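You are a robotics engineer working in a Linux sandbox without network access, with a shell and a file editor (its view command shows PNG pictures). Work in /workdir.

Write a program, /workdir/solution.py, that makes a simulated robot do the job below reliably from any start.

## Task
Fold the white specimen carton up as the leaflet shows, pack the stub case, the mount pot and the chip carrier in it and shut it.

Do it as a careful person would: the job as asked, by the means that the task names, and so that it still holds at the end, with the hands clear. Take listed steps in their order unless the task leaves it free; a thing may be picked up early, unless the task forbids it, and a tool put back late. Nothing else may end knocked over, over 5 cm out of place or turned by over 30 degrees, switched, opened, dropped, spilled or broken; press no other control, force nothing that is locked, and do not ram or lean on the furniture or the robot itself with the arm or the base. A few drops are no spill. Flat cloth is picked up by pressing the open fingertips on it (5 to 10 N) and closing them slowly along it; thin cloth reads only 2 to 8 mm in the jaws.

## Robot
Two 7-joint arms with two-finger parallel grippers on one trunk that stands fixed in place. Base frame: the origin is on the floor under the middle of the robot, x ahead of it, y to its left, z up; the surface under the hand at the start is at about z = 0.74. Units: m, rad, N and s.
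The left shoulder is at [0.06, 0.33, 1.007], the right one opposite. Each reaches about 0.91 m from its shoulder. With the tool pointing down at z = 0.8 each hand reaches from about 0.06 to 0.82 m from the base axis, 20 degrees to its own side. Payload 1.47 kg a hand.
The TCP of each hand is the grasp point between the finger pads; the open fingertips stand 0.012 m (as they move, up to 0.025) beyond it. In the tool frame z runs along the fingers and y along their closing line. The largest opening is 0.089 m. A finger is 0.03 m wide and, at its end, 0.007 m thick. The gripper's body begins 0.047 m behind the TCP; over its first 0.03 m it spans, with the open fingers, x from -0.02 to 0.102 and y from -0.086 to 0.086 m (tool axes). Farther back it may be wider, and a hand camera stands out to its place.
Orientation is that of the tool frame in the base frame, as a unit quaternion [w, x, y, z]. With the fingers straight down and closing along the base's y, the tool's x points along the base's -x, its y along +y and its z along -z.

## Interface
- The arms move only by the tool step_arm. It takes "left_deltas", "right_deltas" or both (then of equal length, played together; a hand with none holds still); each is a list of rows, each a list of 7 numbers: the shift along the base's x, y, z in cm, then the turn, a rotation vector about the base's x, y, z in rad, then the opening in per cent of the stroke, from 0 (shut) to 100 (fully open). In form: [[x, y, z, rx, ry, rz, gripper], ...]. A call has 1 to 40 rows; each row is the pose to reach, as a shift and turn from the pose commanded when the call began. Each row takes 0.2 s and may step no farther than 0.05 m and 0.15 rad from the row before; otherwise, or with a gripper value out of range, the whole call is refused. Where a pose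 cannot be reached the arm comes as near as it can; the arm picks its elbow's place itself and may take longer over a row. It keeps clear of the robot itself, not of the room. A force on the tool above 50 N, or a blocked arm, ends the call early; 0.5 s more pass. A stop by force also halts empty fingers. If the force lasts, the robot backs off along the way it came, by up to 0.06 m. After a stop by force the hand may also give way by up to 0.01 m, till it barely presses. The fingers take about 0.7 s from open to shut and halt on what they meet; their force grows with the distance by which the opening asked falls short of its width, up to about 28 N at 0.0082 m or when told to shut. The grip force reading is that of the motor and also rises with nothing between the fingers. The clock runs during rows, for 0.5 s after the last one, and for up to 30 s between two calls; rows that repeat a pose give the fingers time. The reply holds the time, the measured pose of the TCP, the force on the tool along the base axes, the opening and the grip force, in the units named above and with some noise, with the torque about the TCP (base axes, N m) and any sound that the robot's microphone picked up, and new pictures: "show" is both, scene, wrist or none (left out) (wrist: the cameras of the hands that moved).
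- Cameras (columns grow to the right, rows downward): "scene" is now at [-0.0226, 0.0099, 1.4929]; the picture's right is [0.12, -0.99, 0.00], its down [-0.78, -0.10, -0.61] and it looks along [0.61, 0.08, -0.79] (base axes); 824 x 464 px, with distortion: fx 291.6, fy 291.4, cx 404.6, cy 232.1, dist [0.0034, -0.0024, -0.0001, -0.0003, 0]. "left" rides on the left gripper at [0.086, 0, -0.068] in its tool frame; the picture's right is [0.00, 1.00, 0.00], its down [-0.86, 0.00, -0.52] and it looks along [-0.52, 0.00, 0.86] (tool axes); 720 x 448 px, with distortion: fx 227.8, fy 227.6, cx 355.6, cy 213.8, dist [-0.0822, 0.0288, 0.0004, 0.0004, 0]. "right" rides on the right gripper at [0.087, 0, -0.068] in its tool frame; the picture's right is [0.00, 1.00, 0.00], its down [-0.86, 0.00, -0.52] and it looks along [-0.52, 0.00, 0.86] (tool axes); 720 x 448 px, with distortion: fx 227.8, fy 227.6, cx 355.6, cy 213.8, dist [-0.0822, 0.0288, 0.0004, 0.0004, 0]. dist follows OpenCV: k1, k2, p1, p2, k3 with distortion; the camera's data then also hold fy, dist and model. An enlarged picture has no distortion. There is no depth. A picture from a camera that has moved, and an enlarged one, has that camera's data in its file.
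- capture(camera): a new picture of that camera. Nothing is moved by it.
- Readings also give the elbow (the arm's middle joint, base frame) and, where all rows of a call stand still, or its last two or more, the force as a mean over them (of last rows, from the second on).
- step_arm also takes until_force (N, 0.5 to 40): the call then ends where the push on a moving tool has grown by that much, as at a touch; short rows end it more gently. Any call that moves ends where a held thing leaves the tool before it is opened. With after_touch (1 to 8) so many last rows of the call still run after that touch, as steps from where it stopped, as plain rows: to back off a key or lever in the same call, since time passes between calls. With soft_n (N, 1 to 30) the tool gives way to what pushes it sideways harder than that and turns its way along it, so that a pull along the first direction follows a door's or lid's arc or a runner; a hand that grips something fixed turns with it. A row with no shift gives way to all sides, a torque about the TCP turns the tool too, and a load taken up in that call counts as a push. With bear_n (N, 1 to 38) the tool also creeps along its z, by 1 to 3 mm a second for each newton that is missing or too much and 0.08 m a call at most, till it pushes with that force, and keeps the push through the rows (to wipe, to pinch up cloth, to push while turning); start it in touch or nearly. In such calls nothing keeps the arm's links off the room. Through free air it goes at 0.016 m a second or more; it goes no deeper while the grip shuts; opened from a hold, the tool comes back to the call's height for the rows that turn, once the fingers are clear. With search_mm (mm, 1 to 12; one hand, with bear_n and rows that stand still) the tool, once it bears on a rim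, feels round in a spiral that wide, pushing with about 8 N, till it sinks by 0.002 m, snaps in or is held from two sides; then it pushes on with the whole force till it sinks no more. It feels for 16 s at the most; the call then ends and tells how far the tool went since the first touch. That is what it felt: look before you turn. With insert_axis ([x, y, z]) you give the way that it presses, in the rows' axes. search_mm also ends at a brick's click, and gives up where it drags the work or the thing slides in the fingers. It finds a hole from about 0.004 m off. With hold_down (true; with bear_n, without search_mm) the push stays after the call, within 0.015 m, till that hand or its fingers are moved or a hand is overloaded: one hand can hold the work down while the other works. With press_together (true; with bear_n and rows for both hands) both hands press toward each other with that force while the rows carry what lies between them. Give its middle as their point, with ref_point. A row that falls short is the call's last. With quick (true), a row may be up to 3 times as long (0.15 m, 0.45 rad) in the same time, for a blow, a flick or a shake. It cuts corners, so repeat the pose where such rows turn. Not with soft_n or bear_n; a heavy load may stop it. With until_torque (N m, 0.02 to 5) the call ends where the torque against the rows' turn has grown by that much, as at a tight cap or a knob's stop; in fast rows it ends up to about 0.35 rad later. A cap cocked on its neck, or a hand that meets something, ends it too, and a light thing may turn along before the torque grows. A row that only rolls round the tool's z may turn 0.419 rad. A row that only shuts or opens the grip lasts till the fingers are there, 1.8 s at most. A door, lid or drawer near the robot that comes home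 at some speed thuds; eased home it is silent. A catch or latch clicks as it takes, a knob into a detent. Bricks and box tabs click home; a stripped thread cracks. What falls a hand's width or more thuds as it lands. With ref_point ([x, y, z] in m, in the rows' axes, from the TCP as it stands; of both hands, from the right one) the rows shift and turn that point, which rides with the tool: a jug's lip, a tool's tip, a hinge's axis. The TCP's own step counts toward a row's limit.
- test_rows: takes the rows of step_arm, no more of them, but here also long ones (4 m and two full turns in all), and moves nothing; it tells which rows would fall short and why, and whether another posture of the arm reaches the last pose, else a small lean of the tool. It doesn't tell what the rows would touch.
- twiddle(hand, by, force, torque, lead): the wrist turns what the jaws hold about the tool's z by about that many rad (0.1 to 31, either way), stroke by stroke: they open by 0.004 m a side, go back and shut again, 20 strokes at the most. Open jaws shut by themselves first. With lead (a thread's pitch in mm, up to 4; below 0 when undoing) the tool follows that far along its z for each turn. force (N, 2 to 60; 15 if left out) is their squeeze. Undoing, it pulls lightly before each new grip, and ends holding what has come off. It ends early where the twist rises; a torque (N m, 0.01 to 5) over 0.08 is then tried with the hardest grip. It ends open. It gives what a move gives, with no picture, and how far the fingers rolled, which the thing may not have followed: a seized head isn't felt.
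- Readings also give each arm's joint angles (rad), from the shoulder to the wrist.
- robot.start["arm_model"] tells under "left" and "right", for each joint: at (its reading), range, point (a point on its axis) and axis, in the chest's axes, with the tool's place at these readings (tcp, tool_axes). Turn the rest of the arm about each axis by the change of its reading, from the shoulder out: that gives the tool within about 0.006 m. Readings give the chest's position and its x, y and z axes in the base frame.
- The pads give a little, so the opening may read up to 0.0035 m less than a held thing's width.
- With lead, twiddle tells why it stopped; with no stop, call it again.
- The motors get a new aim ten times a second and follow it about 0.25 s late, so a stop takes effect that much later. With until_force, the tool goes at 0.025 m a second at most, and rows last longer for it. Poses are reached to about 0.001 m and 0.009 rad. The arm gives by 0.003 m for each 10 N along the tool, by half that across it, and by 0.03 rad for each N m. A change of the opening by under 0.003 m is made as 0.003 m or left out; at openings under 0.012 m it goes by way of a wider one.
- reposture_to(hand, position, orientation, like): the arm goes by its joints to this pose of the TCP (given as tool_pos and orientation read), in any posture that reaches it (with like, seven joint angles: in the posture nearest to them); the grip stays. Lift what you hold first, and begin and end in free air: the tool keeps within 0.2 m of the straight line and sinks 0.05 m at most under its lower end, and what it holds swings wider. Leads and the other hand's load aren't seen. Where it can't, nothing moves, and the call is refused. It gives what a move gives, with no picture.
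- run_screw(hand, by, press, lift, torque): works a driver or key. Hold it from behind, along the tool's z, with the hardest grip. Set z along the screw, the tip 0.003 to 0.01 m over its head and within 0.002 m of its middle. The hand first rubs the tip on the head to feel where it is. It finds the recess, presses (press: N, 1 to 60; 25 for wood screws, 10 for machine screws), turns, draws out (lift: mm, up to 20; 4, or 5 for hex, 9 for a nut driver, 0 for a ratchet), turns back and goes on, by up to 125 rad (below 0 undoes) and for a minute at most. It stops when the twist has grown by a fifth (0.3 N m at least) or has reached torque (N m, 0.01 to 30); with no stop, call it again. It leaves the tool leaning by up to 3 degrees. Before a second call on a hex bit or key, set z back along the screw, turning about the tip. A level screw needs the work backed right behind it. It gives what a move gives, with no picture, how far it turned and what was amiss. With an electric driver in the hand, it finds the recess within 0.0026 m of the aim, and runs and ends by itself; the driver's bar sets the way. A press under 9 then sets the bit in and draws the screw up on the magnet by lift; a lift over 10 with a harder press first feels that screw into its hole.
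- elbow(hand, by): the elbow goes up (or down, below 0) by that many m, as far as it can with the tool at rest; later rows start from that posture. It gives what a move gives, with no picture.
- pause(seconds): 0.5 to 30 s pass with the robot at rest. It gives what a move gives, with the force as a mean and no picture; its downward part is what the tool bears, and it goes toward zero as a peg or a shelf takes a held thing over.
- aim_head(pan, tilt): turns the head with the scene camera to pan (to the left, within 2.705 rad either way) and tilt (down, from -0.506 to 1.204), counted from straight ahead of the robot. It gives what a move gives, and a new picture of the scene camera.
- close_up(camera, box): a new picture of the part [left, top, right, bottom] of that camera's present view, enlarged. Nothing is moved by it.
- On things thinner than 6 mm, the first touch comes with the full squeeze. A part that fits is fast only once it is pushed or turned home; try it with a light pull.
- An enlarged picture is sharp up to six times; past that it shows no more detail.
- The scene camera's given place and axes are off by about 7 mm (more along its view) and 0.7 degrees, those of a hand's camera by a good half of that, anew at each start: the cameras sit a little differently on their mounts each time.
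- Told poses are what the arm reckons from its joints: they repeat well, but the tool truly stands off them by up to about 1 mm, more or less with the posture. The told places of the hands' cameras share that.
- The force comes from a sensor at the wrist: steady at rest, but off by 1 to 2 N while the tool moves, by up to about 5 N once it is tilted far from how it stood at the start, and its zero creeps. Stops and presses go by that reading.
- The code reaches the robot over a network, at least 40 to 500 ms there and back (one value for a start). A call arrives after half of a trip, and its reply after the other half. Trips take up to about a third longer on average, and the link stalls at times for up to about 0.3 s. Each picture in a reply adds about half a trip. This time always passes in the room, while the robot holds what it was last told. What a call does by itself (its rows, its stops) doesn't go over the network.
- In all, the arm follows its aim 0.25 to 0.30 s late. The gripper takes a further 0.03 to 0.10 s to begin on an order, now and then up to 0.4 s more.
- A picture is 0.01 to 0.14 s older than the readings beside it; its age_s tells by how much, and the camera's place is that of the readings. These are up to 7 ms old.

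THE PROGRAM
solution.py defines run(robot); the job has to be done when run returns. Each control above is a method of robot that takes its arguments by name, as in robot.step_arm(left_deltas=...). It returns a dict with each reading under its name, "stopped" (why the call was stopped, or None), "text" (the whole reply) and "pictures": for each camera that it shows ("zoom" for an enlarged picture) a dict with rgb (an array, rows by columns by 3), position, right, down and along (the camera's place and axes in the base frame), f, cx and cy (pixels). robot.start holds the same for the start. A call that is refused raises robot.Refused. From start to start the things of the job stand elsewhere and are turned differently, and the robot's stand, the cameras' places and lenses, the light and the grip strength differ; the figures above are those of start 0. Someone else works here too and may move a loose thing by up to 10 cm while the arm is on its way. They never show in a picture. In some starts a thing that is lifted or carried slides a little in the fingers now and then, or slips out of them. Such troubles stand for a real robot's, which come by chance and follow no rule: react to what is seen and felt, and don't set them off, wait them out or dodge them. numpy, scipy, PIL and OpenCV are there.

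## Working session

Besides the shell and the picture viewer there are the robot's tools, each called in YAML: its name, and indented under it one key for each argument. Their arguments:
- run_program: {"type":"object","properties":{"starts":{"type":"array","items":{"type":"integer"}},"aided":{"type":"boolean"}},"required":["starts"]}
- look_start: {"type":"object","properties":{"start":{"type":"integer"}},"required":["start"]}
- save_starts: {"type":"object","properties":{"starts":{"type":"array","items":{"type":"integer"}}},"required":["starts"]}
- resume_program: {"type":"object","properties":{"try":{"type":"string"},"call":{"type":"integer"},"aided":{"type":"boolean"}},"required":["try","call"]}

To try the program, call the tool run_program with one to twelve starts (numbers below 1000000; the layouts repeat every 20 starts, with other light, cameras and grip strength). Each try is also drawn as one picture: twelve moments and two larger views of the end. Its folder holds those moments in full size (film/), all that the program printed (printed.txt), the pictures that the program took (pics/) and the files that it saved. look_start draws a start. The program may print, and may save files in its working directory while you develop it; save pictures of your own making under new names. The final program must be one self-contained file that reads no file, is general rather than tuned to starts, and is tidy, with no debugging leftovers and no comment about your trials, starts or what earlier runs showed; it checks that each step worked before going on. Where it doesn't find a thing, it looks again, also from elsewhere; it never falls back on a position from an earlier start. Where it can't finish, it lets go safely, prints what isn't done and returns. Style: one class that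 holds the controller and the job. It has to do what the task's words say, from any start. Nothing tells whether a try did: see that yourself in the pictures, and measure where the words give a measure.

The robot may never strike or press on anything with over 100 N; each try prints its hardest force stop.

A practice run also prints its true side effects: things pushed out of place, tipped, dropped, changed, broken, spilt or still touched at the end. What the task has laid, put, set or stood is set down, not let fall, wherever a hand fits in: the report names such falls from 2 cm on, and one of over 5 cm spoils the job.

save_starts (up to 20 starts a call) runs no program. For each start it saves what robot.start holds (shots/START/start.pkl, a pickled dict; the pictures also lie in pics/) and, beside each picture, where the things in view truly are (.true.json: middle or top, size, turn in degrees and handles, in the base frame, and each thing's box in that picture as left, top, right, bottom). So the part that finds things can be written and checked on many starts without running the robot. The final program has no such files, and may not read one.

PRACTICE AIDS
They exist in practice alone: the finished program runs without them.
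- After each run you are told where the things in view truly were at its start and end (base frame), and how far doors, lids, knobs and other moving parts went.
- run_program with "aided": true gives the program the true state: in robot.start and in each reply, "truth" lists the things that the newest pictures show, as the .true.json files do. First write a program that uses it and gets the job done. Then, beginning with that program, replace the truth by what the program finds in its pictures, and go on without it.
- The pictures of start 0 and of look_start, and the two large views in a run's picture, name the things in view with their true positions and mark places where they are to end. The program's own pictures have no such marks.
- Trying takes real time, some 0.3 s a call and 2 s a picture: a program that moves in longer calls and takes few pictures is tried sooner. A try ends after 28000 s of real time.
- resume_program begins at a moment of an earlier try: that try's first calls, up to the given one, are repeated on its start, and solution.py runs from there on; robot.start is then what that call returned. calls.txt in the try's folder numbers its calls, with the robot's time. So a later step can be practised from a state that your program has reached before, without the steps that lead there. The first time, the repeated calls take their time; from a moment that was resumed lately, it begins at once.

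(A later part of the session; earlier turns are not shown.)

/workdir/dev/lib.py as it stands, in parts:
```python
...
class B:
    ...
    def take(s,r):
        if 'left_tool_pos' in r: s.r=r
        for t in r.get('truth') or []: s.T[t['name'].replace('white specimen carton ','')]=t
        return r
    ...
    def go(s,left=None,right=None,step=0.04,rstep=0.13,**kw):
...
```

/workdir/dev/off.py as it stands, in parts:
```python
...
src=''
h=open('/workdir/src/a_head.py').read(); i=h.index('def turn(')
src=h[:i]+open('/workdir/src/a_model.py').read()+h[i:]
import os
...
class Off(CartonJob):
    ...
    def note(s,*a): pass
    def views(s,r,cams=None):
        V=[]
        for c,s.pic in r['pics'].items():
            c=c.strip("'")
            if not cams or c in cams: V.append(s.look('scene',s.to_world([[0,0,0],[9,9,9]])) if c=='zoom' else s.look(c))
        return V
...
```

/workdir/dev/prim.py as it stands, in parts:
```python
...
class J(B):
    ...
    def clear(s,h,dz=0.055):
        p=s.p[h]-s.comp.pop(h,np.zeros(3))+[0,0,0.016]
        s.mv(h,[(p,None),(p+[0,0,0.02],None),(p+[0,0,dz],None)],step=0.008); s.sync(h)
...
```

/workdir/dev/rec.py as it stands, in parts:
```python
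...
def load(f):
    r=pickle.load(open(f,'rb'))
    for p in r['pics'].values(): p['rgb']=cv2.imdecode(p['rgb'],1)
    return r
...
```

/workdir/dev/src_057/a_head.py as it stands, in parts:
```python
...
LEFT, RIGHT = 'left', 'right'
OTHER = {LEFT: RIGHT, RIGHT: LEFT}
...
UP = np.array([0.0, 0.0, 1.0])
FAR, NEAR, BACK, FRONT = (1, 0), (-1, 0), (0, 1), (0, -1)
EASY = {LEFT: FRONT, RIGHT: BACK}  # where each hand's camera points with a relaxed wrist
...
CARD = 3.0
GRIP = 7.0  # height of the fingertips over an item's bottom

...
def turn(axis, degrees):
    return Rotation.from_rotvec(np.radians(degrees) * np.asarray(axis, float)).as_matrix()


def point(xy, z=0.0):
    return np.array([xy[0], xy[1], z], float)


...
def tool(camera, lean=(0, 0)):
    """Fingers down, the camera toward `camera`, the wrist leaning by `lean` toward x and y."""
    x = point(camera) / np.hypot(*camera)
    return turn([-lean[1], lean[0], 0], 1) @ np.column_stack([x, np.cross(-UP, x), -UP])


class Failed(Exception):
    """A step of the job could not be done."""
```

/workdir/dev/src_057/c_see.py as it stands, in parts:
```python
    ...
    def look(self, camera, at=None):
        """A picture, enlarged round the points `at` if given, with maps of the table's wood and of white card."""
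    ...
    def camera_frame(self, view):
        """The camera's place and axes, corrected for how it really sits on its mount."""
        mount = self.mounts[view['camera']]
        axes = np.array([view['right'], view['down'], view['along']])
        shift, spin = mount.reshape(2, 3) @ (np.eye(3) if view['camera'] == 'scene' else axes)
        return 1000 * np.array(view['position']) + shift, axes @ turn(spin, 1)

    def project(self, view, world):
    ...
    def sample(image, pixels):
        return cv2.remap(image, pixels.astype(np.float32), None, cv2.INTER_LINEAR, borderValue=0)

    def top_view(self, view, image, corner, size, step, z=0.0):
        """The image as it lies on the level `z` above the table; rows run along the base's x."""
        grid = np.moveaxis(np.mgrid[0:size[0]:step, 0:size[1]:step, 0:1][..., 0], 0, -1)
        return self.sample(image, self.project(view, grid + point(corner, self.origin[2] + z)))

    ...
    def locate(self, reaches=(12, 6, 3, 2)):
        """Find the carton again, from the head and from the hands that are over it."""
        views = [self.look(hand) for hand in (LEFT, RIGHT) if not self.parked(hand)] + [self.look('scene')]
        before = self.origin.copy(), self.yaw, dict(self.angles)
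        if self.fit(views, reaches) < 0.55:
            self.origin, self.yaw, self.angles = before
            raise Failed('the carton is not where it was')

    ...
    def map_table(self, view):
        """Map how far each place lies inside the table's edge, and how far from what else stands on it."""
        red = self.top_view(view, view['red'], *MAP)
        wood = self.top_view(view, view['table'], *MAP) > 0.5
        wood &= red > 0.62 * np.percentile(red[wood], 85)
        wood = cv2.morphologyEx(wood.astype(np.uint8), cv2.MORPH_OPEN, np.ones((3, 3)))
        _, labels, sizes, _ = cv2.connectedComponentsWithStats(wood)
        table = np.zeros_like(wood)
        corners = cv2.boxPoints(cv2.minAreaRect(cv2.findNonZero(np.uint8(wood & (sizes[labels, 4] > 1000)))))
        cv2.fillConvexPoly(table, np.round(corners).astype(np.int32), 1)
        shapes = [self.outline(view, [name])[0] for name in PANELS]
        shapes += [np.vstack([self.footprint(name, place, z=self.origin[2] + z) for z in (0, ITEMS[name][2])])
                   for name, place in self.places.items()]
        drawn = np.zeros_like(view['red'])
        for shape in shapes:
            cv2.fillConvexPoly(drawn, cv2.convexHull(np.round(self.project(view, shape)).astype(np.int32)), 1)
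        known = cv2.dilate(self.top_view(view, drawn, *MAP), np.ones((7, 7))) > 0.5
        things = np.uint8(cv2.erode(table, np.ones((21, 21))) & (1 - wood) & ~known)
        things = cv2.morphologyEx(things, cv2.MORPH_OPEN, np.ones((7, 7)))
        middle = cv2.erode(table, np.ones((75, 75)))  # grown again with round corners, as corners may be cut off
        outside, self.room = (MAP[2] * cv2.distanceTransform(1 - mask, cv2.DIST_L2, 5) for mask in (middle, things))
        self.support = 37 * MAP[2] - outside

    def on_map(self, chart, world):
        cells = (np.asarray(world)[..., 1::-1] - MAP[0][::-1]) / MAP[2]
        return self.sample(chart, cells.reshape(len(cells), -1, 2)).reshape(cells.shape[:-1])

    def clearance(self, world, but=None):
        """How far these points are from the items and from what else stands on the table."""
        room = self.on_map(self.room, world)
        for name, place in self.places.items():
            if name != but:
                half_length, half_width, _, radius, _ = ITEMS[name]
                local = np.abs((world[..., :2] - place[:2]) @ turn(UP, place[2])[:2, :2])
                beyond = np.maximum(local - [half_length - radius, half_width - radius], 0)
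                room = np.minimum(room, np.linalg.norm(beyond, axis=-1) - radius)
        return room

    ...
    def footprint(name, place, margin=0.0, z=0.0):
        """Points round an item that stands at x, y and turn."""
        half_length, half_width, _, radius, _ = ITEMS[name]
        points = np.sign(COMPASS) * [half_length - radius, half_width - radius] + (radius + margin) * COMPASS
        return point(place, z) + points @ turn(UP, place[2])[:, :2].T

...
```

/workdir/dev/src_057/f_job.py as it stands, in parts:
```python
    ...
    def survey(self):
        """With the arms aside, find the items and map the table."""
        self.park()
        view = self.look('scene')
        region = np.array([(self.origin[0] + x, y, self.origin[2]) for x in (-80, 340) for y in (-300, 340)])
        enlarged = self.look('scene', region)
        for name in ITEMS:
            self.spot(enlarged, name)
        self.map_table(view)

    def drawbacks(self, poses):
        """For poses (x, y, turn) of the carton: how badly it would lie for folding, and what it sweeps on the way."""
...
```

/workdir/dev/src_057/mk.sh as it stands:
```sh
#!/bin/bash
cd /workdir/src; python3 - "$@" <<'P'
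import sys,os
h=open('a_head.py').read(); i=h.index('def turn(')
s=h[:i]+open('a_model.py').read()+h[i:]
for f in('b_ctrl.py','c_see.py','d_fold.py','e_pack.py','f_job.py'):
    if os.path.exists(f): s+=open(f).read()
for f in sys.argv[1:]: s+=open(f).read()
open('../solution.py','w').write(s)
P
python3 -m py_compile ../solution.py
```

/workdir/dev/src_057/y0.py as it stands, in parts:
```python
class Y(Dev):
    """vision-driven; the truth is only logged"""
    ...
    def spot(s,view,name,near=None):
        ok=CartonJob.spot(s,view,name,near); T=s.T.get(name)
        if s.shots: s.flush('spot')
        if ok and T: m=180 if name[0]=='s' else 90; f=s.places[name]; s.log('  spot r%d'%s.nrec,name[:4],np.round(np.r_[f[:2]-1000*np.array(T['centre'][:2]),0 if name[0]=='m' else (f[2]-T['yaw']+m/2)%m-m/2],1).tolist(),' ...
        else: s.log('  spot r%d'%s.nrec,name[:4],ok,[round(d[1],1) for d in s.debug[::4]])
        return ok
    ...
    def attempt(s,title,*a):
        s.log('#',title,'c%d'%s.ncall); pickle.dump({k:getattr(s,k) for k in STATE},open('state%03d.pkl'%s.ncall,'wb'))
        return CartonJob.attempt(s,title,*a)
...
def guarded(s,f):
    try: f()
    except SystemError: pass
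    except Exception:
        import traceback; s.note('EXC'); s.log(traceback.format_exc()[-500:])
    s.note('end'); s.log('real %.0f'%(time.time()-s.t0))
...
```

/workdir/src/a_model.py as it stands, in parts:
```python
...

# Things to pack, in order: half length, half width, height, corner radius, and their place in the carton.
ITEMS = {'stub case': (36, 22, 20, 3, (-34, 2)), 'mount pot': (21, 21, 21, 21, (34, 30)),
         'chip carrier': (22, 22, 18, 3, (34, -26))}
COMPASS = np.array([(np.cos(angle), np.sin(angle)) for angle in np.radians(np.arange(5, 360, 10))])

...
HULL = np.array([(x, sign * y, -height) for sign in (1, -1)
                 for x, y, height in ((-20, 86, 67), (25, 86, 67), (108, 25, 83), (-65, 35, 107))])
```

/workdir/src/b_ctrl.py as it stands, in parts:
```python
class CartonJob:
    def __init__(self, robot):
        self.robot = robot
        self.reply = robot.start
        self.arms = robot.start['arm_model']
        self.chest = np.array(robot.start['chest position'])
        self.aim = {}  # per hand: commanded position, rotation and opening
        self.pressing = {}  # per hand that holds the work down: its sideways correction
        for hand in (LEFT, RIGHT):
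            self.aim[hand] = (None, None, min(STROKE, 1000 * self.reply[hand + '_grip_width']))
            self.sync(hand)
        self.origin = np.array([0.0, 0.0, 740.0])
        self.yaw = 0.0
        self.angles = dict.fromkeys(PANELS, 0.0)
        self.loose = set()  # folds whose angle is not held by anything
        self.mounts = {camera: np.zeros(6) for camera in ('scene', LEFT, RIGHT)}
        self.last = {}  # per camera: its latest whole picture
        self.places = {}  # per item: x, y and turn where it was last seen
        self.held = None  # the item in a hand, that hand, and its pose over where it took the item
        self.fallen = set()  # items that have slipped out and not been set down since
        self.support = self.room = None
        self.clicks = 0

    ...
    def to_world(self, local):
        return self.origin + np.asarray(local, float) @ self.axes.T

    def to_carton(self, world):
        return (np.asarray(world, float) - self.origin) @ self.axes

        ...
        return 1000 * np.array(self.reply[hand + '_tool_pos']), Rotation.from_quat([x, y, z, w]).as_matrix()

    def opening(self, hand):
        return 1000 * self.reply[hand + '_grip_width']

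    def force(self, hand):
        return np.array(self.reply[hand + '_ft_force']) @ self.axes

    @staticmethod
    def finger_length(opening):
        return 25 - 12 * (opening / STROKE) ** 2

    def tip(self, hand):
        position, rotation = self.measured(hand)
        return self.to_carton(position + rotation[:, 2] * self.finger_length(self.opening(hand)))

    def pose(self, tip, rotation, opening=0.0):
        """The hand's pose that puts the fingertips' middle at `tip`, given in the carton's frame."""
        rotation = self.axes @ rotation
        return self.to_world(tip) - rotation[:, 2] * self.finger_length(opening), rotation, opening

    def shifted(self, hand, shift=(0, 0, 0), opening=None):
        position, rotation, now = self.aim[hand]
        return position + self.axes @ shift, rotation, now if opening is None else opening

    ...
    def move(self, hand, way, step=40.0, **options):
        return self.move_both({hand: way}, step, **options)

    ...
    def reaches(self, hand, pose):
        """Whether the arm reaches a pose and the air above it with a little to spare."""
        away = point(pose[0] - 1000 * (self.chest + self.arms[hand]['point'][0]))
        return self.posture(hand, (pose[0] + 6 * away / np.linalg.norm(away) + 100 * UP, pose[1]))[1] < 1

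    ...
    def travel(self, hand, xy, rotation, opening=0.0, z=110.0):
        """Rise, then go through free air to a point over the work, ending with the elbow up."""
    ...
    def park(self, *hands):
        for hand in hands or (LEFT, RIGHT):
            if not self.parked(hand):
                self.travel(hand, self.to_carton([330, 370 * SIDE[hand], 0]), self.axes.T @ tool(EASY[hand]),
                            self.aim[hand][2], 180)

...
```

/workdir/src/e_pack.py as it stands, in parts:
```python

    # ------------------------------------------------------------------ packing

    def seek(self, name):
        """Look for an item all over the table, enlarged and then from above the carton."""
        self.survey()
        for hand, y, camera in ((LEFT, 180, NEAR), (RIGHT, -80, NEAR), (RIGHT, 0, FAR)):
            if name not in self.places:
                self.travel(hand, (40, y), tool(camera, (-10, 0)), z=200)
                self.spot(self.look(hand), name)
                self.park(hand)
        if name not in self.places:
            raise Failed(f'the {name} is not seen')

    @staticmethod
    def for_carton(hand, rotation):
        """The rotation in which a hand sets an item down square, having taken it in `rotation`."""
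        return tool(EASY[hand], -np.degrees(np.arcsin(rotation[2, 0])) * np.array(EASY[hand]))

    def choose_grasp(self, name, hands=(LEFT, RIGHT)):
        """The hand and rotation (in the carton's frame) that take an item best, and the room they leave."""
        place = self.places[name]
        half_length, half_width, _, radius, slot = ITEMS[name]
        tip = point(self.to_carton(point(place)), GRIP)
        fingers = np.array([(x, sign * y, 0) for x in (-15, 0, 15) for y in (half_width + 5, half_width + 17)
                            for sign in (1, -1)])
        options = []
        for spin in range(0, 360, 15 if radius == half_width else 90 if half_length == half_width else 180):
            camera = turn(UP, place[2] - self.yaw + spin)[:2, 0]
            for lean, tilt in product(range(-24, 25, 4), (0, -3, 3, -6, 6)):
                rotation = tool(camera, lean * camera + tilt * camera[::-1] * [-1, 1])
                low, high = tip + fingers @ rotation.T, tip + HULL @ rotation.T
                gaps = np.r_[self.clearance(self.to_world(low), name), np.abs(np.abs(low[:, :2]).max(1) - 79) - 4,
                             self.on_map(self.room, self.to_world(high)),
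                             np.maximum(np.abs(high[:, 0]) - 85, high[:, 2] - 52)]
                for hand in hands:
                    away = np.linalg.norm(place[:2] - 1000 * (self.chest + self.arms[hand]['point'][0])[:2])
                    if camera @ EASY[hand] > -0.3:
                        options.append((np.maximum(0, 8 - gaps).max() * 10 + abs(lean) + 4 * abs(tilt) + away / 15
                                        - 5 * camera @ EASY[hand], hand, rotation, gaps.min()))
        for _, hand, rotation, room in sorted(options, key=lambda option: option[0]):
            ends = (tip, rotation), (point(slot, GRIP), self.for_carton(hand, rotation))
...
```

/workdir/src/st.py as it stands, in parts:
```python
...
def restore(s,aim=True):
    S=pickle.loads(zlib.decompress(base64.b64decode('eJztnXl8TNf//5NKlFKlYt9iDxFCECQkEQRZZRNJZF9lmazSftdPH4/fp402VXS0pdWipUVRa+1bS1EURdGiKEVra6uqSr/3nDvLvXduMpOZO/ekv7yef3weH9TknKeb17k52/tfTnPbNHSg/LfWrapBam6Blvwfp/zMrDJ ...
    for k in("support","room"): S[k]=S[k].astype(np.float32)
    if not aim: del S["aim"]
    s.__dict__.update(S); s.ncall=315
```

View /workdir/runs/062_start19/film.png

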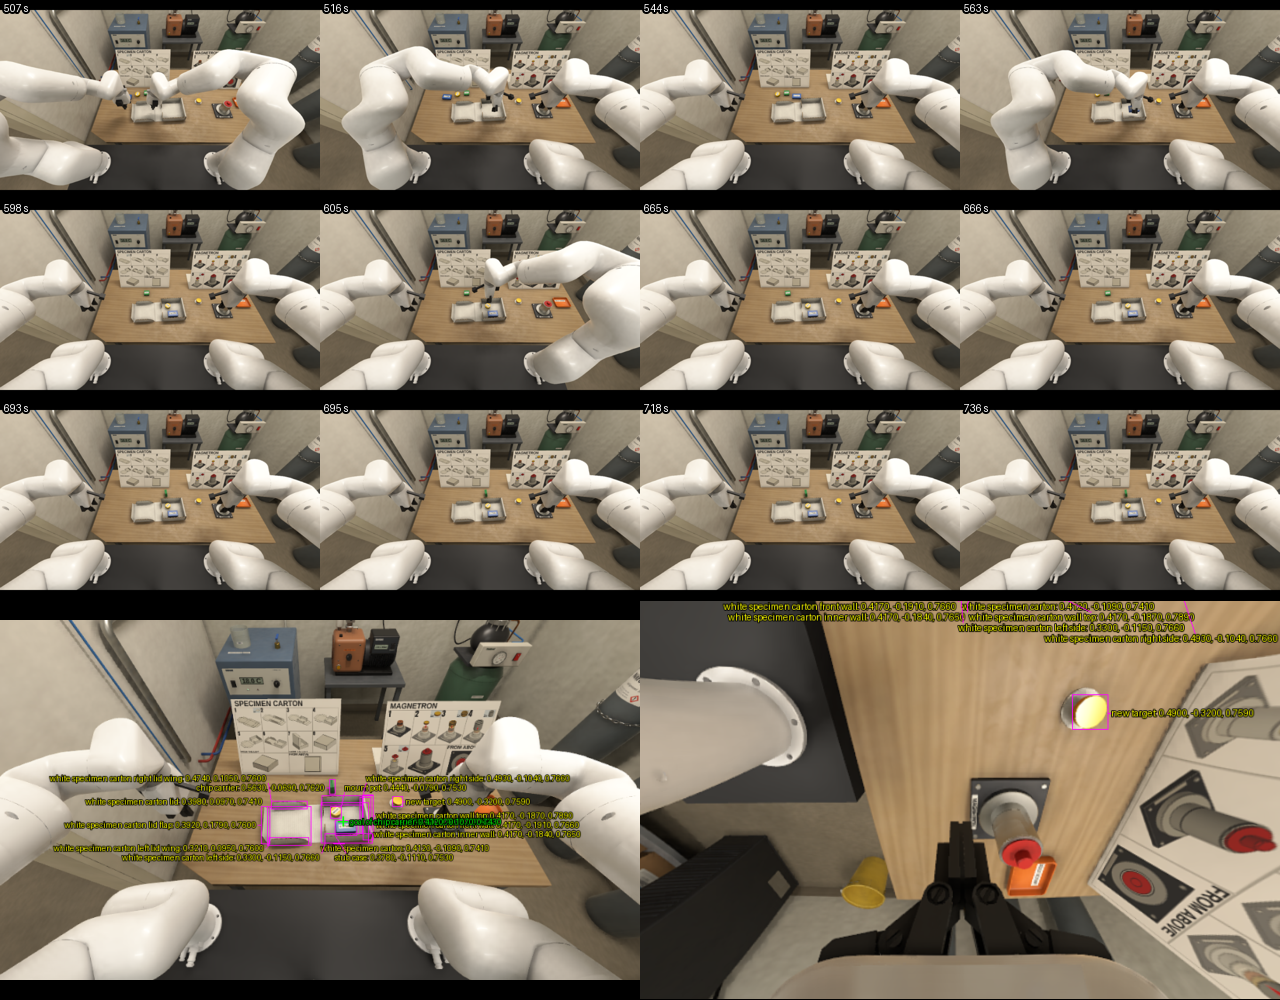

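```bash
cd /workdir; cat dev/rec.py | head -40; cat > dev/v62.py <<'E'
import pickle,cv2,numpy as np
def pic(run,n,k=None):
    r=pickle.load(open('/workdir/runs/%s/rec%03d.pkl'%(run,n),'rb')); P=r['pics']; k=k or list(P)[-1]
    return cv2.imdecode(P[k]['rgb'],1)[...,::-1],P[k],r
def crop(run,n,name,h=70):
    im,p,r=pic(run,n); c=np.array(r['truth'][name]['centre']); d=c-np.array(p['position'])
    x,y,z=[d@np.array(p[k]) for k in('right','down','along')]; u,v=int(p['cx']+p['f']*x/z),int(p['cy']+p['f']*y/z)
    h=int(p['f']*0.075/z); im=cv2.copyMakeBorder(np.ascontiguousarray(im),300,300,300,300,0)
    print(run,n,name,r['truth'][name]['centre'],r['truth'][name].get('tilt'),name in r['fresh'])
    return cv2.resize(im[v+300-h:v+300+h,u+300-h:u+300+h],(250,250),interpolation=cv2.INTER_CUBIC)
A=[crop('062_start19',n,'chip carrier') for n in(30,32,34)]+[crop('061_start19',46,'chip carrier')]
B=[crop('061_start19',n,'stub case') for n in(5,7)]+[crop('061_start19',n,'mount pot') for n in(26,21)]
cv2.imwrite('/tmp/a.png',np.vstack([np.hstack(A),np.hstack(B)]))
E
python3 dev/v62.py
```

```text
import pickle,glob,cv2,numpy as np
def load(f):
    r=pickle.load(open(f,'rb'))
    for p in r['pics'].values(): p['rgb']=cv2.imdecode(p['rgb'],1)
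    return r
def recs(run): return [load(f) for f in sorted(glob.glob('/workdir/runs/%s/rec*.pkl'%run))]
def sheet(ims,cols,w,out='/tmp/m.png'):
    h=int(w*448/720); rows=(len(ims)+cols-1)//cols; W=np.zeros((rows*h,cols*w,3),np.uint8)
    for i,(t,im) in enumerate(ims):
        im=cv2.resize(im,(w,h),interpolation=cv2.INTER_AREA); cv2.putText(im,t,(3,14),0,0.45,(255,255,0),1); W[i//cols*h:(i//cols+1)*h,i%cols*w:(i%cols+1)*w]=im
    cv2.imwrite(out,W[...,::-1])
062_start19 30 chip carrier [0.563, -0.069, 0.762] 84 True
062_start19 32 chip carrier [0.563, -0.069, 0.762] 84 True
062_start19 34 chip carrier [0.563, -0.069, 0.762] 84 True
061_start19 46 chip carrier [0.447, -0.135, 0.752] 180 True
061_start19 5 stub case [0.445, 0.086, 0.765] 85 True
061_start19 7 stub case [0.445, 0.086, 0.765] 85 True
061_start19 26 mount pot [0.461, -0.043, 0.764] 86 True
061_start19 21 mount pot [0.558, 0.163, 0.75] 0 True
```

View /tmp/a.png

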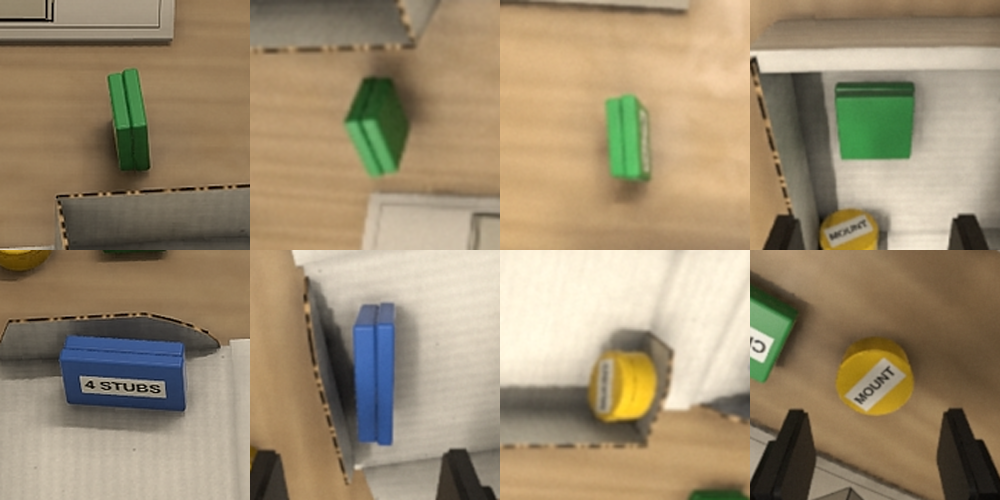

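```bash
cd /workdir; python3 - <<'E'
p='src/a_model.py'; s=open(p).read()
i=s.index("# Things to pack"); j=s.index("COMPASS =")
s=s[:i]+"""# Things to pack, in order: half their length, width and height, their corner radius and their place in the carton.
ITEMS = {'stub case': ((36, 22, 10), 3, (-34, 2)), 'mount pot': ((21, 21, 10.5), 21, (34, 30)),
         'chip carrier': ((22, 22, 9), 3, (34, -26))}

# Ways for an item to stand: which of its axes lies across the fingers, between them, and upright.
FLAT, ON_EDGE = (0, 1, 2), ((2, 0, 1), (2, 1, 0))
"""+s[j:]
open(p,'w').write(s)

p='src/b_ctrl.py'; s=open(p).read()
s=s.replace("""        self.held = None  # the item""","""        self.stances = dict.fromkeys(ITEMS, FLAT)
        self.held = None  # the item""")
open(p,'w').write(s)

p='src/c_see.py'; s=open(p).read()
s=s.replace("""        shapes += [np.vstack([self.footprint(name, place, z=self.origin[2] + z) for z in (0, ITEMS[name][2])])
                   for name, place in self.places.items()]
""","""        shapes += [self.solid(name, place, self.stances[name]) for name, place in self.places.items()]
""")
s=s.replace("""                half_length, half_width, _, radius, _ = ITEMS[name]
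                local = np.abs((world[..., :2] - place[:2]) @ turn(UP, place[2])[:2, :2])
                beyond = np.maximum(local - [half_length - radius, half_width - radius], 0)
                room = np.minimum(room, np.linalg.norm(beyond, axis=-1) - radius)
""","""                radius = ITEMS[name][1]
                local = np.abs((world[..., :2] - place[:2]) @ turn(UP, place[2])[:2, :2])
                beyond = np.maximum(local - self.size(name)[:2] + radius, 0)
                room = np.minimum(room, np.linalg.norm(beyond, axis=-1) - radius)
""")
i=s.index("    @staticmethod\n    def footprint")
s=s[:i]+'''    def size(self, name):
        """Half an item's extent as it stands: across the fingers, between them, and upright."""
        return np.take(ITEMS[name][0], self.stances[name])

    def solid(self, name, place, stance):
        """Points round the two faces of an item that stands at x, y and turn."""
        half, radius, _ = ITEMS[name]
        ring = np.sign(COMPASS) * np.subtract(half[:2], radius) + radius * COMPASS
        points = np.vstack([np.insert(ring, 2, z, axis=1) for z in (-half[2], half[2])])[:, stance]
        return point(place, self.origin[2] + half[stance[2]]) + points @ turn(UP, place[2]).T

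    @staticmethod
    def coloured(view, name):
        """Where a picture has an item's colour."""
        red, green, blue = np.moveaxis(view['rgb'] / [1, view['wood'] ** 0.45, view['wood']], -1, 0)
        tint = 2.7 * green - 1.7 * red - blue  # zero for wood and for white, so a gloss does not hide it
        return np.float32({'stub case': (blue > 2 * red + 10) & (blue > 1.4 * green),
                           'mount pot': (tint > 0.22 * red + 8) & (blue < red) & (green < 1.35 * red),
                           'chip carrier': (tint > 0.5 * red + 8) & (green > 1.42 * red + 5) & (blue < 1.3 * green),
                           }[name])

    def spot(self, view, name, near=None):
        """Note an item's x, y, turn and stance, from its colour and white label. Tells whether it is seen."""
        corner, size = (np.array([150, -650]), (850, 1150)) if near is None else (near[:2] - 170, (340, 340))
        level = ITEMS[name][0][2]
        mask = np.uint8(self.top_view(view, self.coloured(view, name), corner, size, 1, level) > 0.4)
        mask = cv2.morphologyEx(mask, cv2.MORPH_CLOSE, np.ones((9, 9)))
        eye = self.camera_frame(view)[0]
        blur = 0.6 + 0.7 * (eye[2] - self.origin[2]) / view['f']

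        def misses(place, stance, extent):
            rays = self.solid(name, place, stance) - eye
            seen = eye[:2] + rays[:, :2] * (self.origin[2] + level - eye[2]) / rays[:, 2:]
            return np.r_[(seen @ COMPASS.T).max(0) + place[3] - extent, 3 * (place[3] + blur)]

        def genuine(place):
            """An item shows its label; one that has fallen need not, if nothing stood there before."""
            top = point(place, self.origin[2] + 2 * level)
            pixels = self.project(view, top + 9 * np.insert(COMPASS, 2, 0, axis=1))[None]
            whiteness = self.sample(view['card'], pixels) / (self.sample(view['red'], pixels) + 8)
            return np.percentile(whiteness, 75) > 0.7 or name in self.fallen and self.on_map(self.room, [top])[0] > 10

        fits = []
        for contour in cv2.findContours(mask, cv2.RETR_EXTERNAL, cv2.CHAIN_APPROX_SIMPLE)[0]:
            hull = cv2.convexHull(contour)
            if 750 < cv2.contourArea(hull) < 12000:
                hull = corner + hull[:, 0, ::-1]
                for stance, yaw in product((FLAT, *ON_EDGE) if name in self.fallen else [FLAT], (10, 55, 100, 145)):
                    fit = least_squares(misses, [*hull.mean(0), yaw, 0], x_scale=[1, 1, 2, 1],
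                                        args=(stance, (hull @ COMPASS.T).max(0)))
                    fits.append((np.sqrt(np.mean(fit.fun ** 2)), stance, fit.x[:3]))
        self.debug = [(fit[2], fit[0], fit[1]) for fit in fits]
        fits = [fit for fit in fits if fit[0] < blur + (1 if fit[1] == FLAT else 2) and genuine(fit[2])]
        if fits:
            _, self.stances[name], self.places[name] = min(fits, key=lambda fit: fit[0])
        return bool(fits)
'''
open(p,'w').write(s)

p='src/f_job.py'; s=open(p).read()
s=s.replace("""            self.spot(enlarged, name)
        self.map_table(view)
""","""            self.spot(enlarged, name)
        if not self.fallen:
            self.map_table(view)
""")
open(p,'w').write(s)

open('src/e_pack.py','w').write('''
    # ------------------------------------------------------------------ packing

    def seek(self, name):
        """Look for an item all over the table, enlarged and then from above the carton."""
        self.survey()
        for hand, y, camera in ((LEFT, 180, NEAR), (RIGHT, -80, NEAR), (RIGHT, 0, FAR)):
            if name not in self.places:
                self.travel(hand, (40, y), tool(camera, (-10, 0)), z=200)
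                self.spot(self.look(hand), name)
                self.park(hand)
        if name not in self.places:
            raise Failed(f'the {name} is not seen')

    def grip_height(self, name):
        return max(7, self.size(name)[2] - 8)

    def choose_grasp(self, name, hands=(LEFT, RIGHT)):
        """The hand, rotation and lean toward the camera that take an item best, and the room they leave."""
        place, (half_length, half_width, _) = self.places[name], self.size(name)
        tip = point(self.to_carton(point(place)), self.grip_height(name))
        fingers = np.array([(x, sign * y, 0) for x in (-15, 0, 15) for y in (half_width + 5, half_width + 17)
                            for sign in (1, -1)])
        options = []
        for spin in range(0, 360, 180 if half_length != half_width else 15 if half_width == ITEMS[name][1] else 90):
            camera = turn(UP, place[2] - self.yaw + spin)[:2, 0]
            for lean, tilt in product(range(-24, 25, 4), (0, -3, 3, -6, 6)):
                rotation = tool(camera, lean * camera + tilt * camera[::-1] * [-1, 1])
                low, high = tip + fingers @ rotation.T, tip + HULL @ rotation.T
                gaps = np.r_[self.clearance(self.to_world(low), name), np.abs(np.abs(low[:, :2]).max(1) - 79) - 4,
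                             self.on_map(self.room, self.to_world(high)),
                             np.maximum(np.abs(high[:, 0]) - 85, high[:, 2] - 52)]
                for hand in hands:
                    away = np.linalg.norm(place[:2] - 1000 * (self.chest + self.arms[hand]['point'][0])[:2])
                    if camera @ EASY[hand] > -0.3:
                        options.append((np.maximum(0, 8 - gaps).max() * 10 + abs(lean) + 4 * abs(tilt) + away / 15
                                        - 5 * camera @ EASY[hand], hand, rotation, lean, gaps.min()))
        for _, hand, rotation, lean, room in sorted(options, key=lambda option: option[0]):
            ends = self.pose(tip, rotation, 2 * half_width), self.holding(name, hand, lean, ITEMS[name][2], 0)
            if all(self.reaches(hand, end) for end in ends):
                return hand, rotation, lean, room
        raise Failed(f'the {name} is out of reach')

    def holding(self, name, hand, lean, xy, height):
        """The pose in which a hand holds an item square to the carton, this high over a spot."""
        camera, width = np.array(EASY[hand]), 2 * self.size(name)[1]
        position, rotation, _ = self.pose(point(xy, self.grip_height(name) + height), tool(camera, lean * camera), width)
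        return position, rotation, width - 9

    def pick(self, name, hand):
        """Come over an item, following it if it has been moved, and lift it a little. Returns the hand's lean."""
        def over(z, spare=11, share=1.0):
            """Over the item, or only that share of the way from the carton to it."""
            xy = share * self.to_carton(point(self.places[name]))
            return self.pose(point(xy, z), rotation, 2 * self.size(name)[1] + spare)

        z, share = 120, 1
        for _ in range(7):
            rotation = self.choose_grasp(name, [hand])[1]
            self.move(hand, [self.shifted(hand, UP * max(0, z - self.tip(hand)[2])), over(z, share=share)], step=25)
            before = self.places[name]
            seen = self.spot(self.look(hand), name, before)
            still = seen and np.linalg.norm((self.places[name] - before)[:2]) < 8
            self.note('seen %s' % np.round(self.places[name] - before)[:2])
            top, bottom = 2 * self.size(name)[2], self.grip_height(name)
            if still and z < 120:
                break
            if not seen and share < 1:
                raise Failed(f'the {name} is not where it was')
            z, share = (top + 37, 1) if still else (120, 1) if seen else (135, 0.7)
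        else:
            raise Failed(f'the {name} does not stay in one place')
        _, rotation, lean, _ = self.choose_grasp(name, [hand])
        self.move(hand, [over(top + 37), over(top + 11)], step=10)
        if self.move(hand, [over(bottom)], until_force=8):
            raise Failed(f'the fingers do not get round the {name}')
        position, facing, width = over(bottom, 0)
        self.move(hand, [(position, facing, opening) for opening in (width, width - 9, width - 9, width - 9)])
        self.note('gripped')
        if not self.grips(name, hand):
            self.move(hand, [over(bottom)] * 3)
            raise Failed(f'the {name} is not in the fingers')
        self.held = name, hand, self.shifted(hand, UP * HIGH)
        self.carry(name, hand, [self.shifted(hand, UP * LOW)], step=10)
        return lean

    def grips(self, name, hand):
        return abs(self.opening(hand) - 2 * self.size(name)[1] + 1) < 5

    def carry(self, name, hand, way, step=20.0, **options):
        self.move(hand, way, step, **options)
        if not self.grips(name, hand):
            self.fallen.add(name)
            raise Failed(f'the {name} has slipped out')

    def set_down(self, name, hand):
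        """Lower the item in the hand till it stands, and leave it there."""
        self.carry(name, hand, [self.shifted(hand, UP * (3 - self.tip(hand)[2]))], until_force=5)
        self.note('down')
        self.held = None
        self.move(hand, [self.shifted(hand, opening=2 * self.size(name)[1] + 8)] * 3)
        self.move(hand, [self.shifted(hand, UP * rise) for rise in (25, 100 - self.tip(hand)[2])], step=12)

    def lay_flat(self, name, hand, lean, place):
        """Take an item that stood on edge at `place` to a free spot and tilt it over there, its label up."""
        view, (thickness, _, height), normal = self.last[hand], self.size(name), turn(UP, place[2])[:, 0]
        normal *= np.sign(normal @ self.aim[hand][1][:, 0])
        face = point(place, self.origin[2] + height) + thickness * normal + 8 * COMPASS @ [np.cross(UP, normal), UP]
        plain = self.sample(self.coloured(view, name), self.project(view, face)[None]).mean() > 0.75
        tilt = 1 if plain else -1
        self.note('plain %d' % plain)
        spots = np.mgrid[150:191:20, -90:271:30, 0:1].reshape(3, -1).T
        costs = spots[:, 0] / 10 - np.minimum(self.clearance(self.to_world(spots)), 70)
        for spot in spots[costs.argsort()] - tilt * height * point(EASY[hand]):
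            tilted = self.holding(name, hand, lean + 30 * tilt, spot, LOW)
            if self.reaches(hand, tilted):
                self.carry(name, hand, [self.held[2], self.holding(name, hand, lean, spot, HIGH), tilted])
                return self.set_down(name, hand)
        raise Failed(f'there is no room to lay the {name} flat')

    def put_in(self, name, hand, lean):
        """Carry an item low to the carton's side, lift it straight across that wall and set it in its place."""
        slot, here = ITEMS[name][2], self.tip(hand)
        beside = np.array([np.clip(here[0], -135, 135), slot[1], 0])
        if not self.reaches(hand, self.holding(name, hand, lean, beside, LOW)):
            beside = point(slot)
        if beside[0] == 135 and self.on_map(self.room, self.to_world(np.linspace(here, beside, 20))).min() > 50:
            self.carry(name, hand, [self.holding(name, hand, lean, beside, LOW)])
        else:
            self.carry(name, hand, [self.held[2], self.holding(name, hand, lean, beside, HIGH)])
        self.note('beside')
        self.locate()
        self.carry(name, hand, [self.holding(name, hand, lean, xy, height) for xy, height in
                                ((beside, HIGH), (beside, HIGH), (slot, HIGH), (slot, HIGH), (slot, 35))])
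        self.set_down(name, hand)
        self.fallen.discard(name)
        self.spot(self.look(hand), name, self.to_world(point(slot)))
        self.note('packed')

    def is_packed(self, name):
        """Whether an item has been set in its place, clear of where the lid's wings and flap will go."""
        points = self.to_carton(self.solid(name, self.places[name], FLAT))[:, :2]
        return (name not in self.fallen and np.abs(points - [0, 2]).max() < 69
                and np.linalg.norm(points.mean(0) - ITEMS[name][2]) < 12)

    def transfer(self, name):
        hand = self.choose_grasp(name)[0]
        self.park(OTHER[hand])
        self.travel(hand, ITEMS[name][2], tool(EASY[hand]), 2 * self.size(name)[1] + 11)
        self.locate()
        lean = self.pick(name, hand)
        place = self.places.pop(name)
        if self.stances[name] == FLAT:
            self.put_in(name, hand, lean)
        else:
            self.lay_flat(name, hand, lean, place)

    def pack(self, name):
        """Pack an item, after its neighbour if that leaves the fingers no room."""
        for _ in range(6):
            if name not in self.places:
                self.seek(name)
            if self.is_packed(name):
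                return
            neighbours = [other for other, place in self.places.items() if other != name
                          and np.linalg.norm((place - self.places[name])[:2]) < 85 and not self.is_packed(other)]
            self.transfer(neighbours[0] if neighbours and self.choose_grasp(name)[3] < 1 else name)
        raise Failed(f'the {name} does not stay in its place')
''')
p='src/a_head.py'; s=open(p).read()
s=s.replace("GRIP = 7.0  # height of the fingertips over an item's bottom","LOW, HIGH = 30.0, 70.0  # heights at which an item is carried: over the other items, and over the carton's walls")
open(p,'w').write(s)
p='src/y0.py'; s=open(p).read()
s=s.replace("[round(d[1],1) for d in s.debug[::4]]","sorted(round(float(d[1]),1) for d in s.debug)[:2]").replace("'tilt',T.get('tilt'))","'tilt',T.get('tilt'),s.stances[name][2],round(min(float(d[1]) for d in s.debug),1))")
open(p,'w').write(s)
E
grep -n "GRIP\|footprint" src/[a-f]_*.py; src/mk.sh; cat dev/off.py; sed -n 1,30p dev/t11.py
```

```text
import sys,subprocess,pickle,numpy as np,cv2,time
from rec import *
src=''
h=open('/workdir/src/a_head.py').read(); i=h.index('def turn(')
src=h[:i]+open('/workdir/src/a_model.py').read()+h[i:]
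import os
for f in('b_ctrl.py','c_see.py','d_fold.py','e_pack.py','f_job.py'):
    if os.path.exists('/workdir/src/'+f): src+=open('/workdir/src/'+f).read()
exec(compile(src,'sol','exec'))
class Rb: start=pickle.load(open('/workdir/shots/0/start.pkl','rb'))
class Off(CartonJob):
    def __init__(s): CartonJob.__init__(s,Rb)
    def call(s,c,camera,box=None): return {'pictures':{camera:s.pic,'zoom':s.pic}}
    def note(s,*a): pass
    def views(s,r,cams=None):
        V=[]
        for c,s.pic in r['pics'].items():
            c=c.strip("'")
            if not cams or c in cams: V.append(s.look('scene',s.to_world([[0,0,0],[9,9,9]])) if c=='zoom' else s.look(c))
        return V
    def load(s,r,before=False):
        s.mounts=dict(r['mounts']); e=r['before'] if before else r['est']; s.origin=e[0].copy(); s.yaw=e[1]; s.angles=dict(e[2]); s.loose=set(r['before'][3]); s.places=dict(r['places'])
    def err(s,p): return np.r_[(s.origin[:2]-p[:2])@s.axes[:2,:2],s.yaw-p[2]]
    def draw(s,v,k=2,reach=3):
        im=cv2.resize(v['rgb'].astype(np.uint8),None,fx=k,fy=k,interpolation=cv2.INTER_CUBIC); idx,t,n,ex=s.edges(v,reach); px=s.project(v,s.outline(v)[0])
        for j,p in enumerate(px):
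            if ex[j] or j in idx: cv2.circle(im,tuple(np.round((p+.5)*k-.5).astype(int).tolist()),1,(0,255,0) if j in idx else (255,0,0),-1)
        return im
np.set_printoptions(precision=2,suppress=True,linewidth=200)
if __name__=='__main__':
    for n,P in PANELS.items():
        o=np.array(P[3]); print(n,np.sign((o[:,0]*np.roll(o[:,1],-1)-o[:,1]*np.roll(o[:,0],-1)).sum()),end='; ')
from off import *
from multiprocessing import Pool
def one(f):
    r=pickle.load(open(f,'rb'))
    if r['tag']!='spot': return []
    r=load(f); s=Off(); s.load(r); out=[]
    for k,v in zip(r['pics'],s.views(r)):
        if k.startswith('scene'): continue
        for n in ITEMS:
            if n not in r['fresh']: continue
            T=r['truth'][n]; pl=np.r_[1000*np.array(T['centre'][:2]),T['yaw']]
            eye=s.camera_frame(v)[0]; px=s.project(v,point(pl,760))
            if v['camera']!='scene' and np.linalg.norm(px-[355,180])>130: continue
            inside=np.abs(s.to_carton(point(pl))[:2]).max()<80
            ok=s.spot(v,n,None if v['camera']=='scene' else pl); m=180 if n[0]=='s' else 90
            e=np.r_[s.places[n][:2]-pl[:2],0 if n[0]=='m' else (s.places[n][2]-pl[2]+m/2)%m-m/2] if ok else None
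            out.append((n,v['camera']=='scene',inside,f[14:-4],e,min([d[1] for d in s.debug],default=-1)))
    return out
with Pool(2) as p: R=sum(p.map(one,sorted(glob.glob('/workdir/runs/%s_*/rec*.pkl'%(sys.argv[1] if sys.argv[1:] else '05[45]')))),[])
for key in sorted({x[:3] for x in R}):
    L=[x for x in R if x[:3]==key]; E=np.array([x[4] for x in L if x[4] is not None]).reshape(-1,3)
    print(key,len(L),'rms',np.sqrt((E**2).mean(0)).round(1),'max',np.abs(E).max(0,initial=0).round(1),'fit %.1f'%np.median([x[5] for x in L]),'miss',[(x[3][2:].replace('start','').replace('rec0',''),round(float(x[5]),1)) for x in L if x[4] is None])
for x in R:
    if x[4] is not None and np.abs(x[4][:2]).max()>6: print(x[0],x[1],x[2],x[3],x[4].round(),round(x[5],1))
```

```bash
cd /workdir/dev; sed -i 's/^import os$/import os/' off.py; cat > t12.py <<'E'
from off import *
for run,ns in (('062_start19',(25,27,30,32,33,34)),('061_start19',(5,7,8,23,25,26,41,46))):
  for n in ns:
    r=load('/workdir/runs/%s/rec%03d.pkl'%(run,n)); s=Off(); s.load(r); s.fallen=set(ITEMS); s.room=np.full((325,375),100,np.float32)
    for k,v in zip(r['pics'],s.views(r)):
        if k.startswith('scene'): continue
        for name in ITEMS:
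            T=r['truth'][name]; pl=np.r_[1000*np.array(T['centre'][:2]),T['yaw']]
            if name not in r['fresh'] or (T['tilt']<5 and k!='zoom'): continue
            t=time.process_time(); ok=s.spot(v,name); t=time.process_time()-t
            near=[d for d in s.debug if np.linalg.norm(d[0][:2]-pl[:2])<30]; far=[d for d in s.debug if np.linalg.norm(d[0][:2]-pl[:2])>=30]
            print(run[:3],n,k,name[:4],'tilt',T['tilt'],ok,s.stances[name][2] if ok else '',(s.places[name]-[*pl[:2],0]).round(1) if ok else '','rms',[round(min([d[1] for d in near if d[2]==st],default=-1),1).__float__() for st in(FLAT,*ON_EDGE)],'other',round(float(min([d[1] for d in far],default=-1)),1),'%.1fs'%t)
E
python3 t12.py; python3 t11.py 057 | cut -c1-200
```

```text
062 25 zoom stub tilt 0 True 2 [ 2.  -1.6 93.7] rms [0.7, 2.4, 6.0] other -1.0 0.3s
062 25 zoom moun tilt 0 True 2 [  2.2  -1.5 210. ] rms [0.6, 2.0, 2.0] other -1.0 0.3s
062 25 zoom chip tilt 0 True 0 [-10.2  -2.4   9.1] rms [0.7, 0.6, 0.6] other -1.0 0.1s
062 30 zoom stub tilt 0 True 2 [ 2.  -1.6 93.4] rms [0.7, 2.4, 6.0] other -1.0 0.2s
062 30 zoom moun tilt 0 True 2 [  2.   -1.5 920. ] rms [0.6, 1.9, 1.9] other 3.7 0.4s
062 30 zoom chip tilt 84 True 0 [ 0.6 -1.5 99.7] rms [6.8, 1.0, 1.0] other -1.0 0.1s
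062 32 left chip tilt 84 True 1 [ 1.1 -0.4 97.4] rms [6.8, 1.5, 1.5] other -1.0 0.1s
062 33 right chip tilt 84 True 1 [-0.2  1.4 93.2] rms [6.7, 1.4, 1.4] other -1.0 0.1s
062 34 right chip tilt 84 True 1 [ 0.7  2.1 96.9] rms [4.6, 0.9, 0.9] other -1.0 0.2s
061 5 zoom stub tilt 85 True 1 [  0.4   0.1 176.2] rms [2.0, 0.6, 6.9] other -1.0 0.2s
061 5 zoom moun tilt 0 True 2 [  0.7  -0.7 150. ] rms [0.6, 1.0, 1.0] other -1.0 0.2s
061 5 zoom chip tilt 0 True 2 [ 1.  -0.7 91.1] rms [0.6, 0.9, 0.9] other -1.0 0.2s
061 7 left stub tilt 85 True 1 [  0.2   2.9 173.5] rms [5.8, 1.2, 2.3] other -1.0 0.2s
061 8 left stub tilt 85 True 1 [ 0.4  4.  -6.8] rms [6.9, 1.3, 1.5] other -1.0 0.2s
061 23 zoom stub tilt 85 True 1 [  0.5   0.2 176. ] rms [2.0, 0.6, 6.9] other -1.0 0.2s
061 23 zoom moun tilt 86 True 0 [ 2.  -1.1 96. ] rms [2.8, 0.5, 0.5] other -1.0 0.2s
061 23 zoom chip tilt 0 True 2 [ 0.9 -0.8 91.3] rms [0.6, 0.9, 0.9] other -1.0 0.2s
061 25 left stub tilt 85 True 1 [ 2.5  0.8 -3.9] rms [2.5, 1.1, 6.1] other -1.0 0.2s
061 25 left moun tilt 86 True 1 [ 3.4 -5.6 92.1] rms [3.8, 2.0, 2.0] other 6.2 0.3s
061 26 right stub tilt 85 True 1 [ 0.6  6.2 -3.9] rms [7.7, 1.7, 2.7] other -1.0 0.2s
061 26 right moun tilt 86 True 1 [ 1.   3.5 89.9] rms [1.9, 1.0, 1.0] other 5.5 0.4s
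061 41 zoom stub tilt 85 True 1 [  0.5   0.3 176. ] rms [2.0, 0.6, 6.9] other -1.0 0.3s
061 41 zoom moun tilt 86 True 1 [ 1.9 -1.1 96.2] rms [2.8, 0.5, 0.5] other -1.0 0.2s
061 41 zoom chip tilt 0 True 2 [73.9 18.6 39.9] rms [-1.0, -1.0, -1.0] other 0.4 0.2s
061 46 left stub tilt 85 True 1 [-0.8 10.2 -6.2] rms [-1.0, 1.8, -1.0] other 10.5 0.2s
061 46 left moun tilt 86 True 1 [ 1.   5.  89.8] rms [3.4, 1.2, 1.2] other -1.0 0.2s
061 46 left chip tilt 180 True 2 [ 0.3  1.6 93.3] rms [0.4, 2.1, 2.1] other -1.0 0.1s
('chip carrier', False, np.False_) 23 rms [1.  0.8 0.6] max [1.7 1.9 1.4] fit 0.7 miss []
('chip carrier', False, np.True_) 13 rms [1.5 2.7 0.6] max [4.5 4.8 1. ] fit 0.8 miss []
('chip carrier', True, np.False_) 9 rms [1.  1.2 1. ] max [2.  2.3 1.7] fit 0.7 miss []
('mount pot', False, np.False_) 25 rms [1.1 1.  0. ] max [2.  2.2 0. ] fit 0.8 miss []
('mount pot', False, np.True_) 16 rms [0.7 2.5 0. ] max [1.7 3.9 0. ] fit 0.8 miss []
('mount pot', True, np.False_) 9 rms [0.9 0.8 0. ] max [2.1 1.3 0. ] fit 0.7 miss []
('stub case', False, np.False_) 18 rms [0.5 1.  0.3] max [1.5 2.6 0.6] fit 0.7 miss []
('stub case', False, np.True_) 25 rms [2.3 2.6 0.8] max [5.9 4.1 2.3] fit 0.9 miss []
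('stub case', True, np.False_) 9 rms [0.7 0.9 0.6] max [1.3 1.7 1.2] fit 0.7 miss []
```

```bash
cd /workdir; python3 - <<'E'
p='src/c_see.py'; s=open(p).read()
s=s.replace("fits.append((np.sqrt(np.mean(fit.fun ** 2)), stance, fit.x[:3]))","fits.append((np.sqrt(np.mean(fit.fun ** 2)) + 0.3 * (stance != FLAT), stance, fit.x[:3]))")
s=s.replace("fit[0] < blur + (1 if fit[1] == FLAT else 2) and","fit[0] < blur + (2.3 if name in self.fallen else 1) and")
open(p,'w').write(s)
E
python3 dev/embed.py 062_start19 402; cat > src/y5.py <<'E'

def run(robot):
    s=Y(robot); restore(s,False); s.fallen={'chip carrier'}; s.places.clear(); s.ncall=439
    def f():
        s.look('scene')
        s.attempt('pack',s.pack,'chip carrier') and s.attempt('lid',s.shut_lid)
    guarded(s,f)
E
src/mk.sh dev0.py y0.py st.py y5.py
```

```text
(no output)
```

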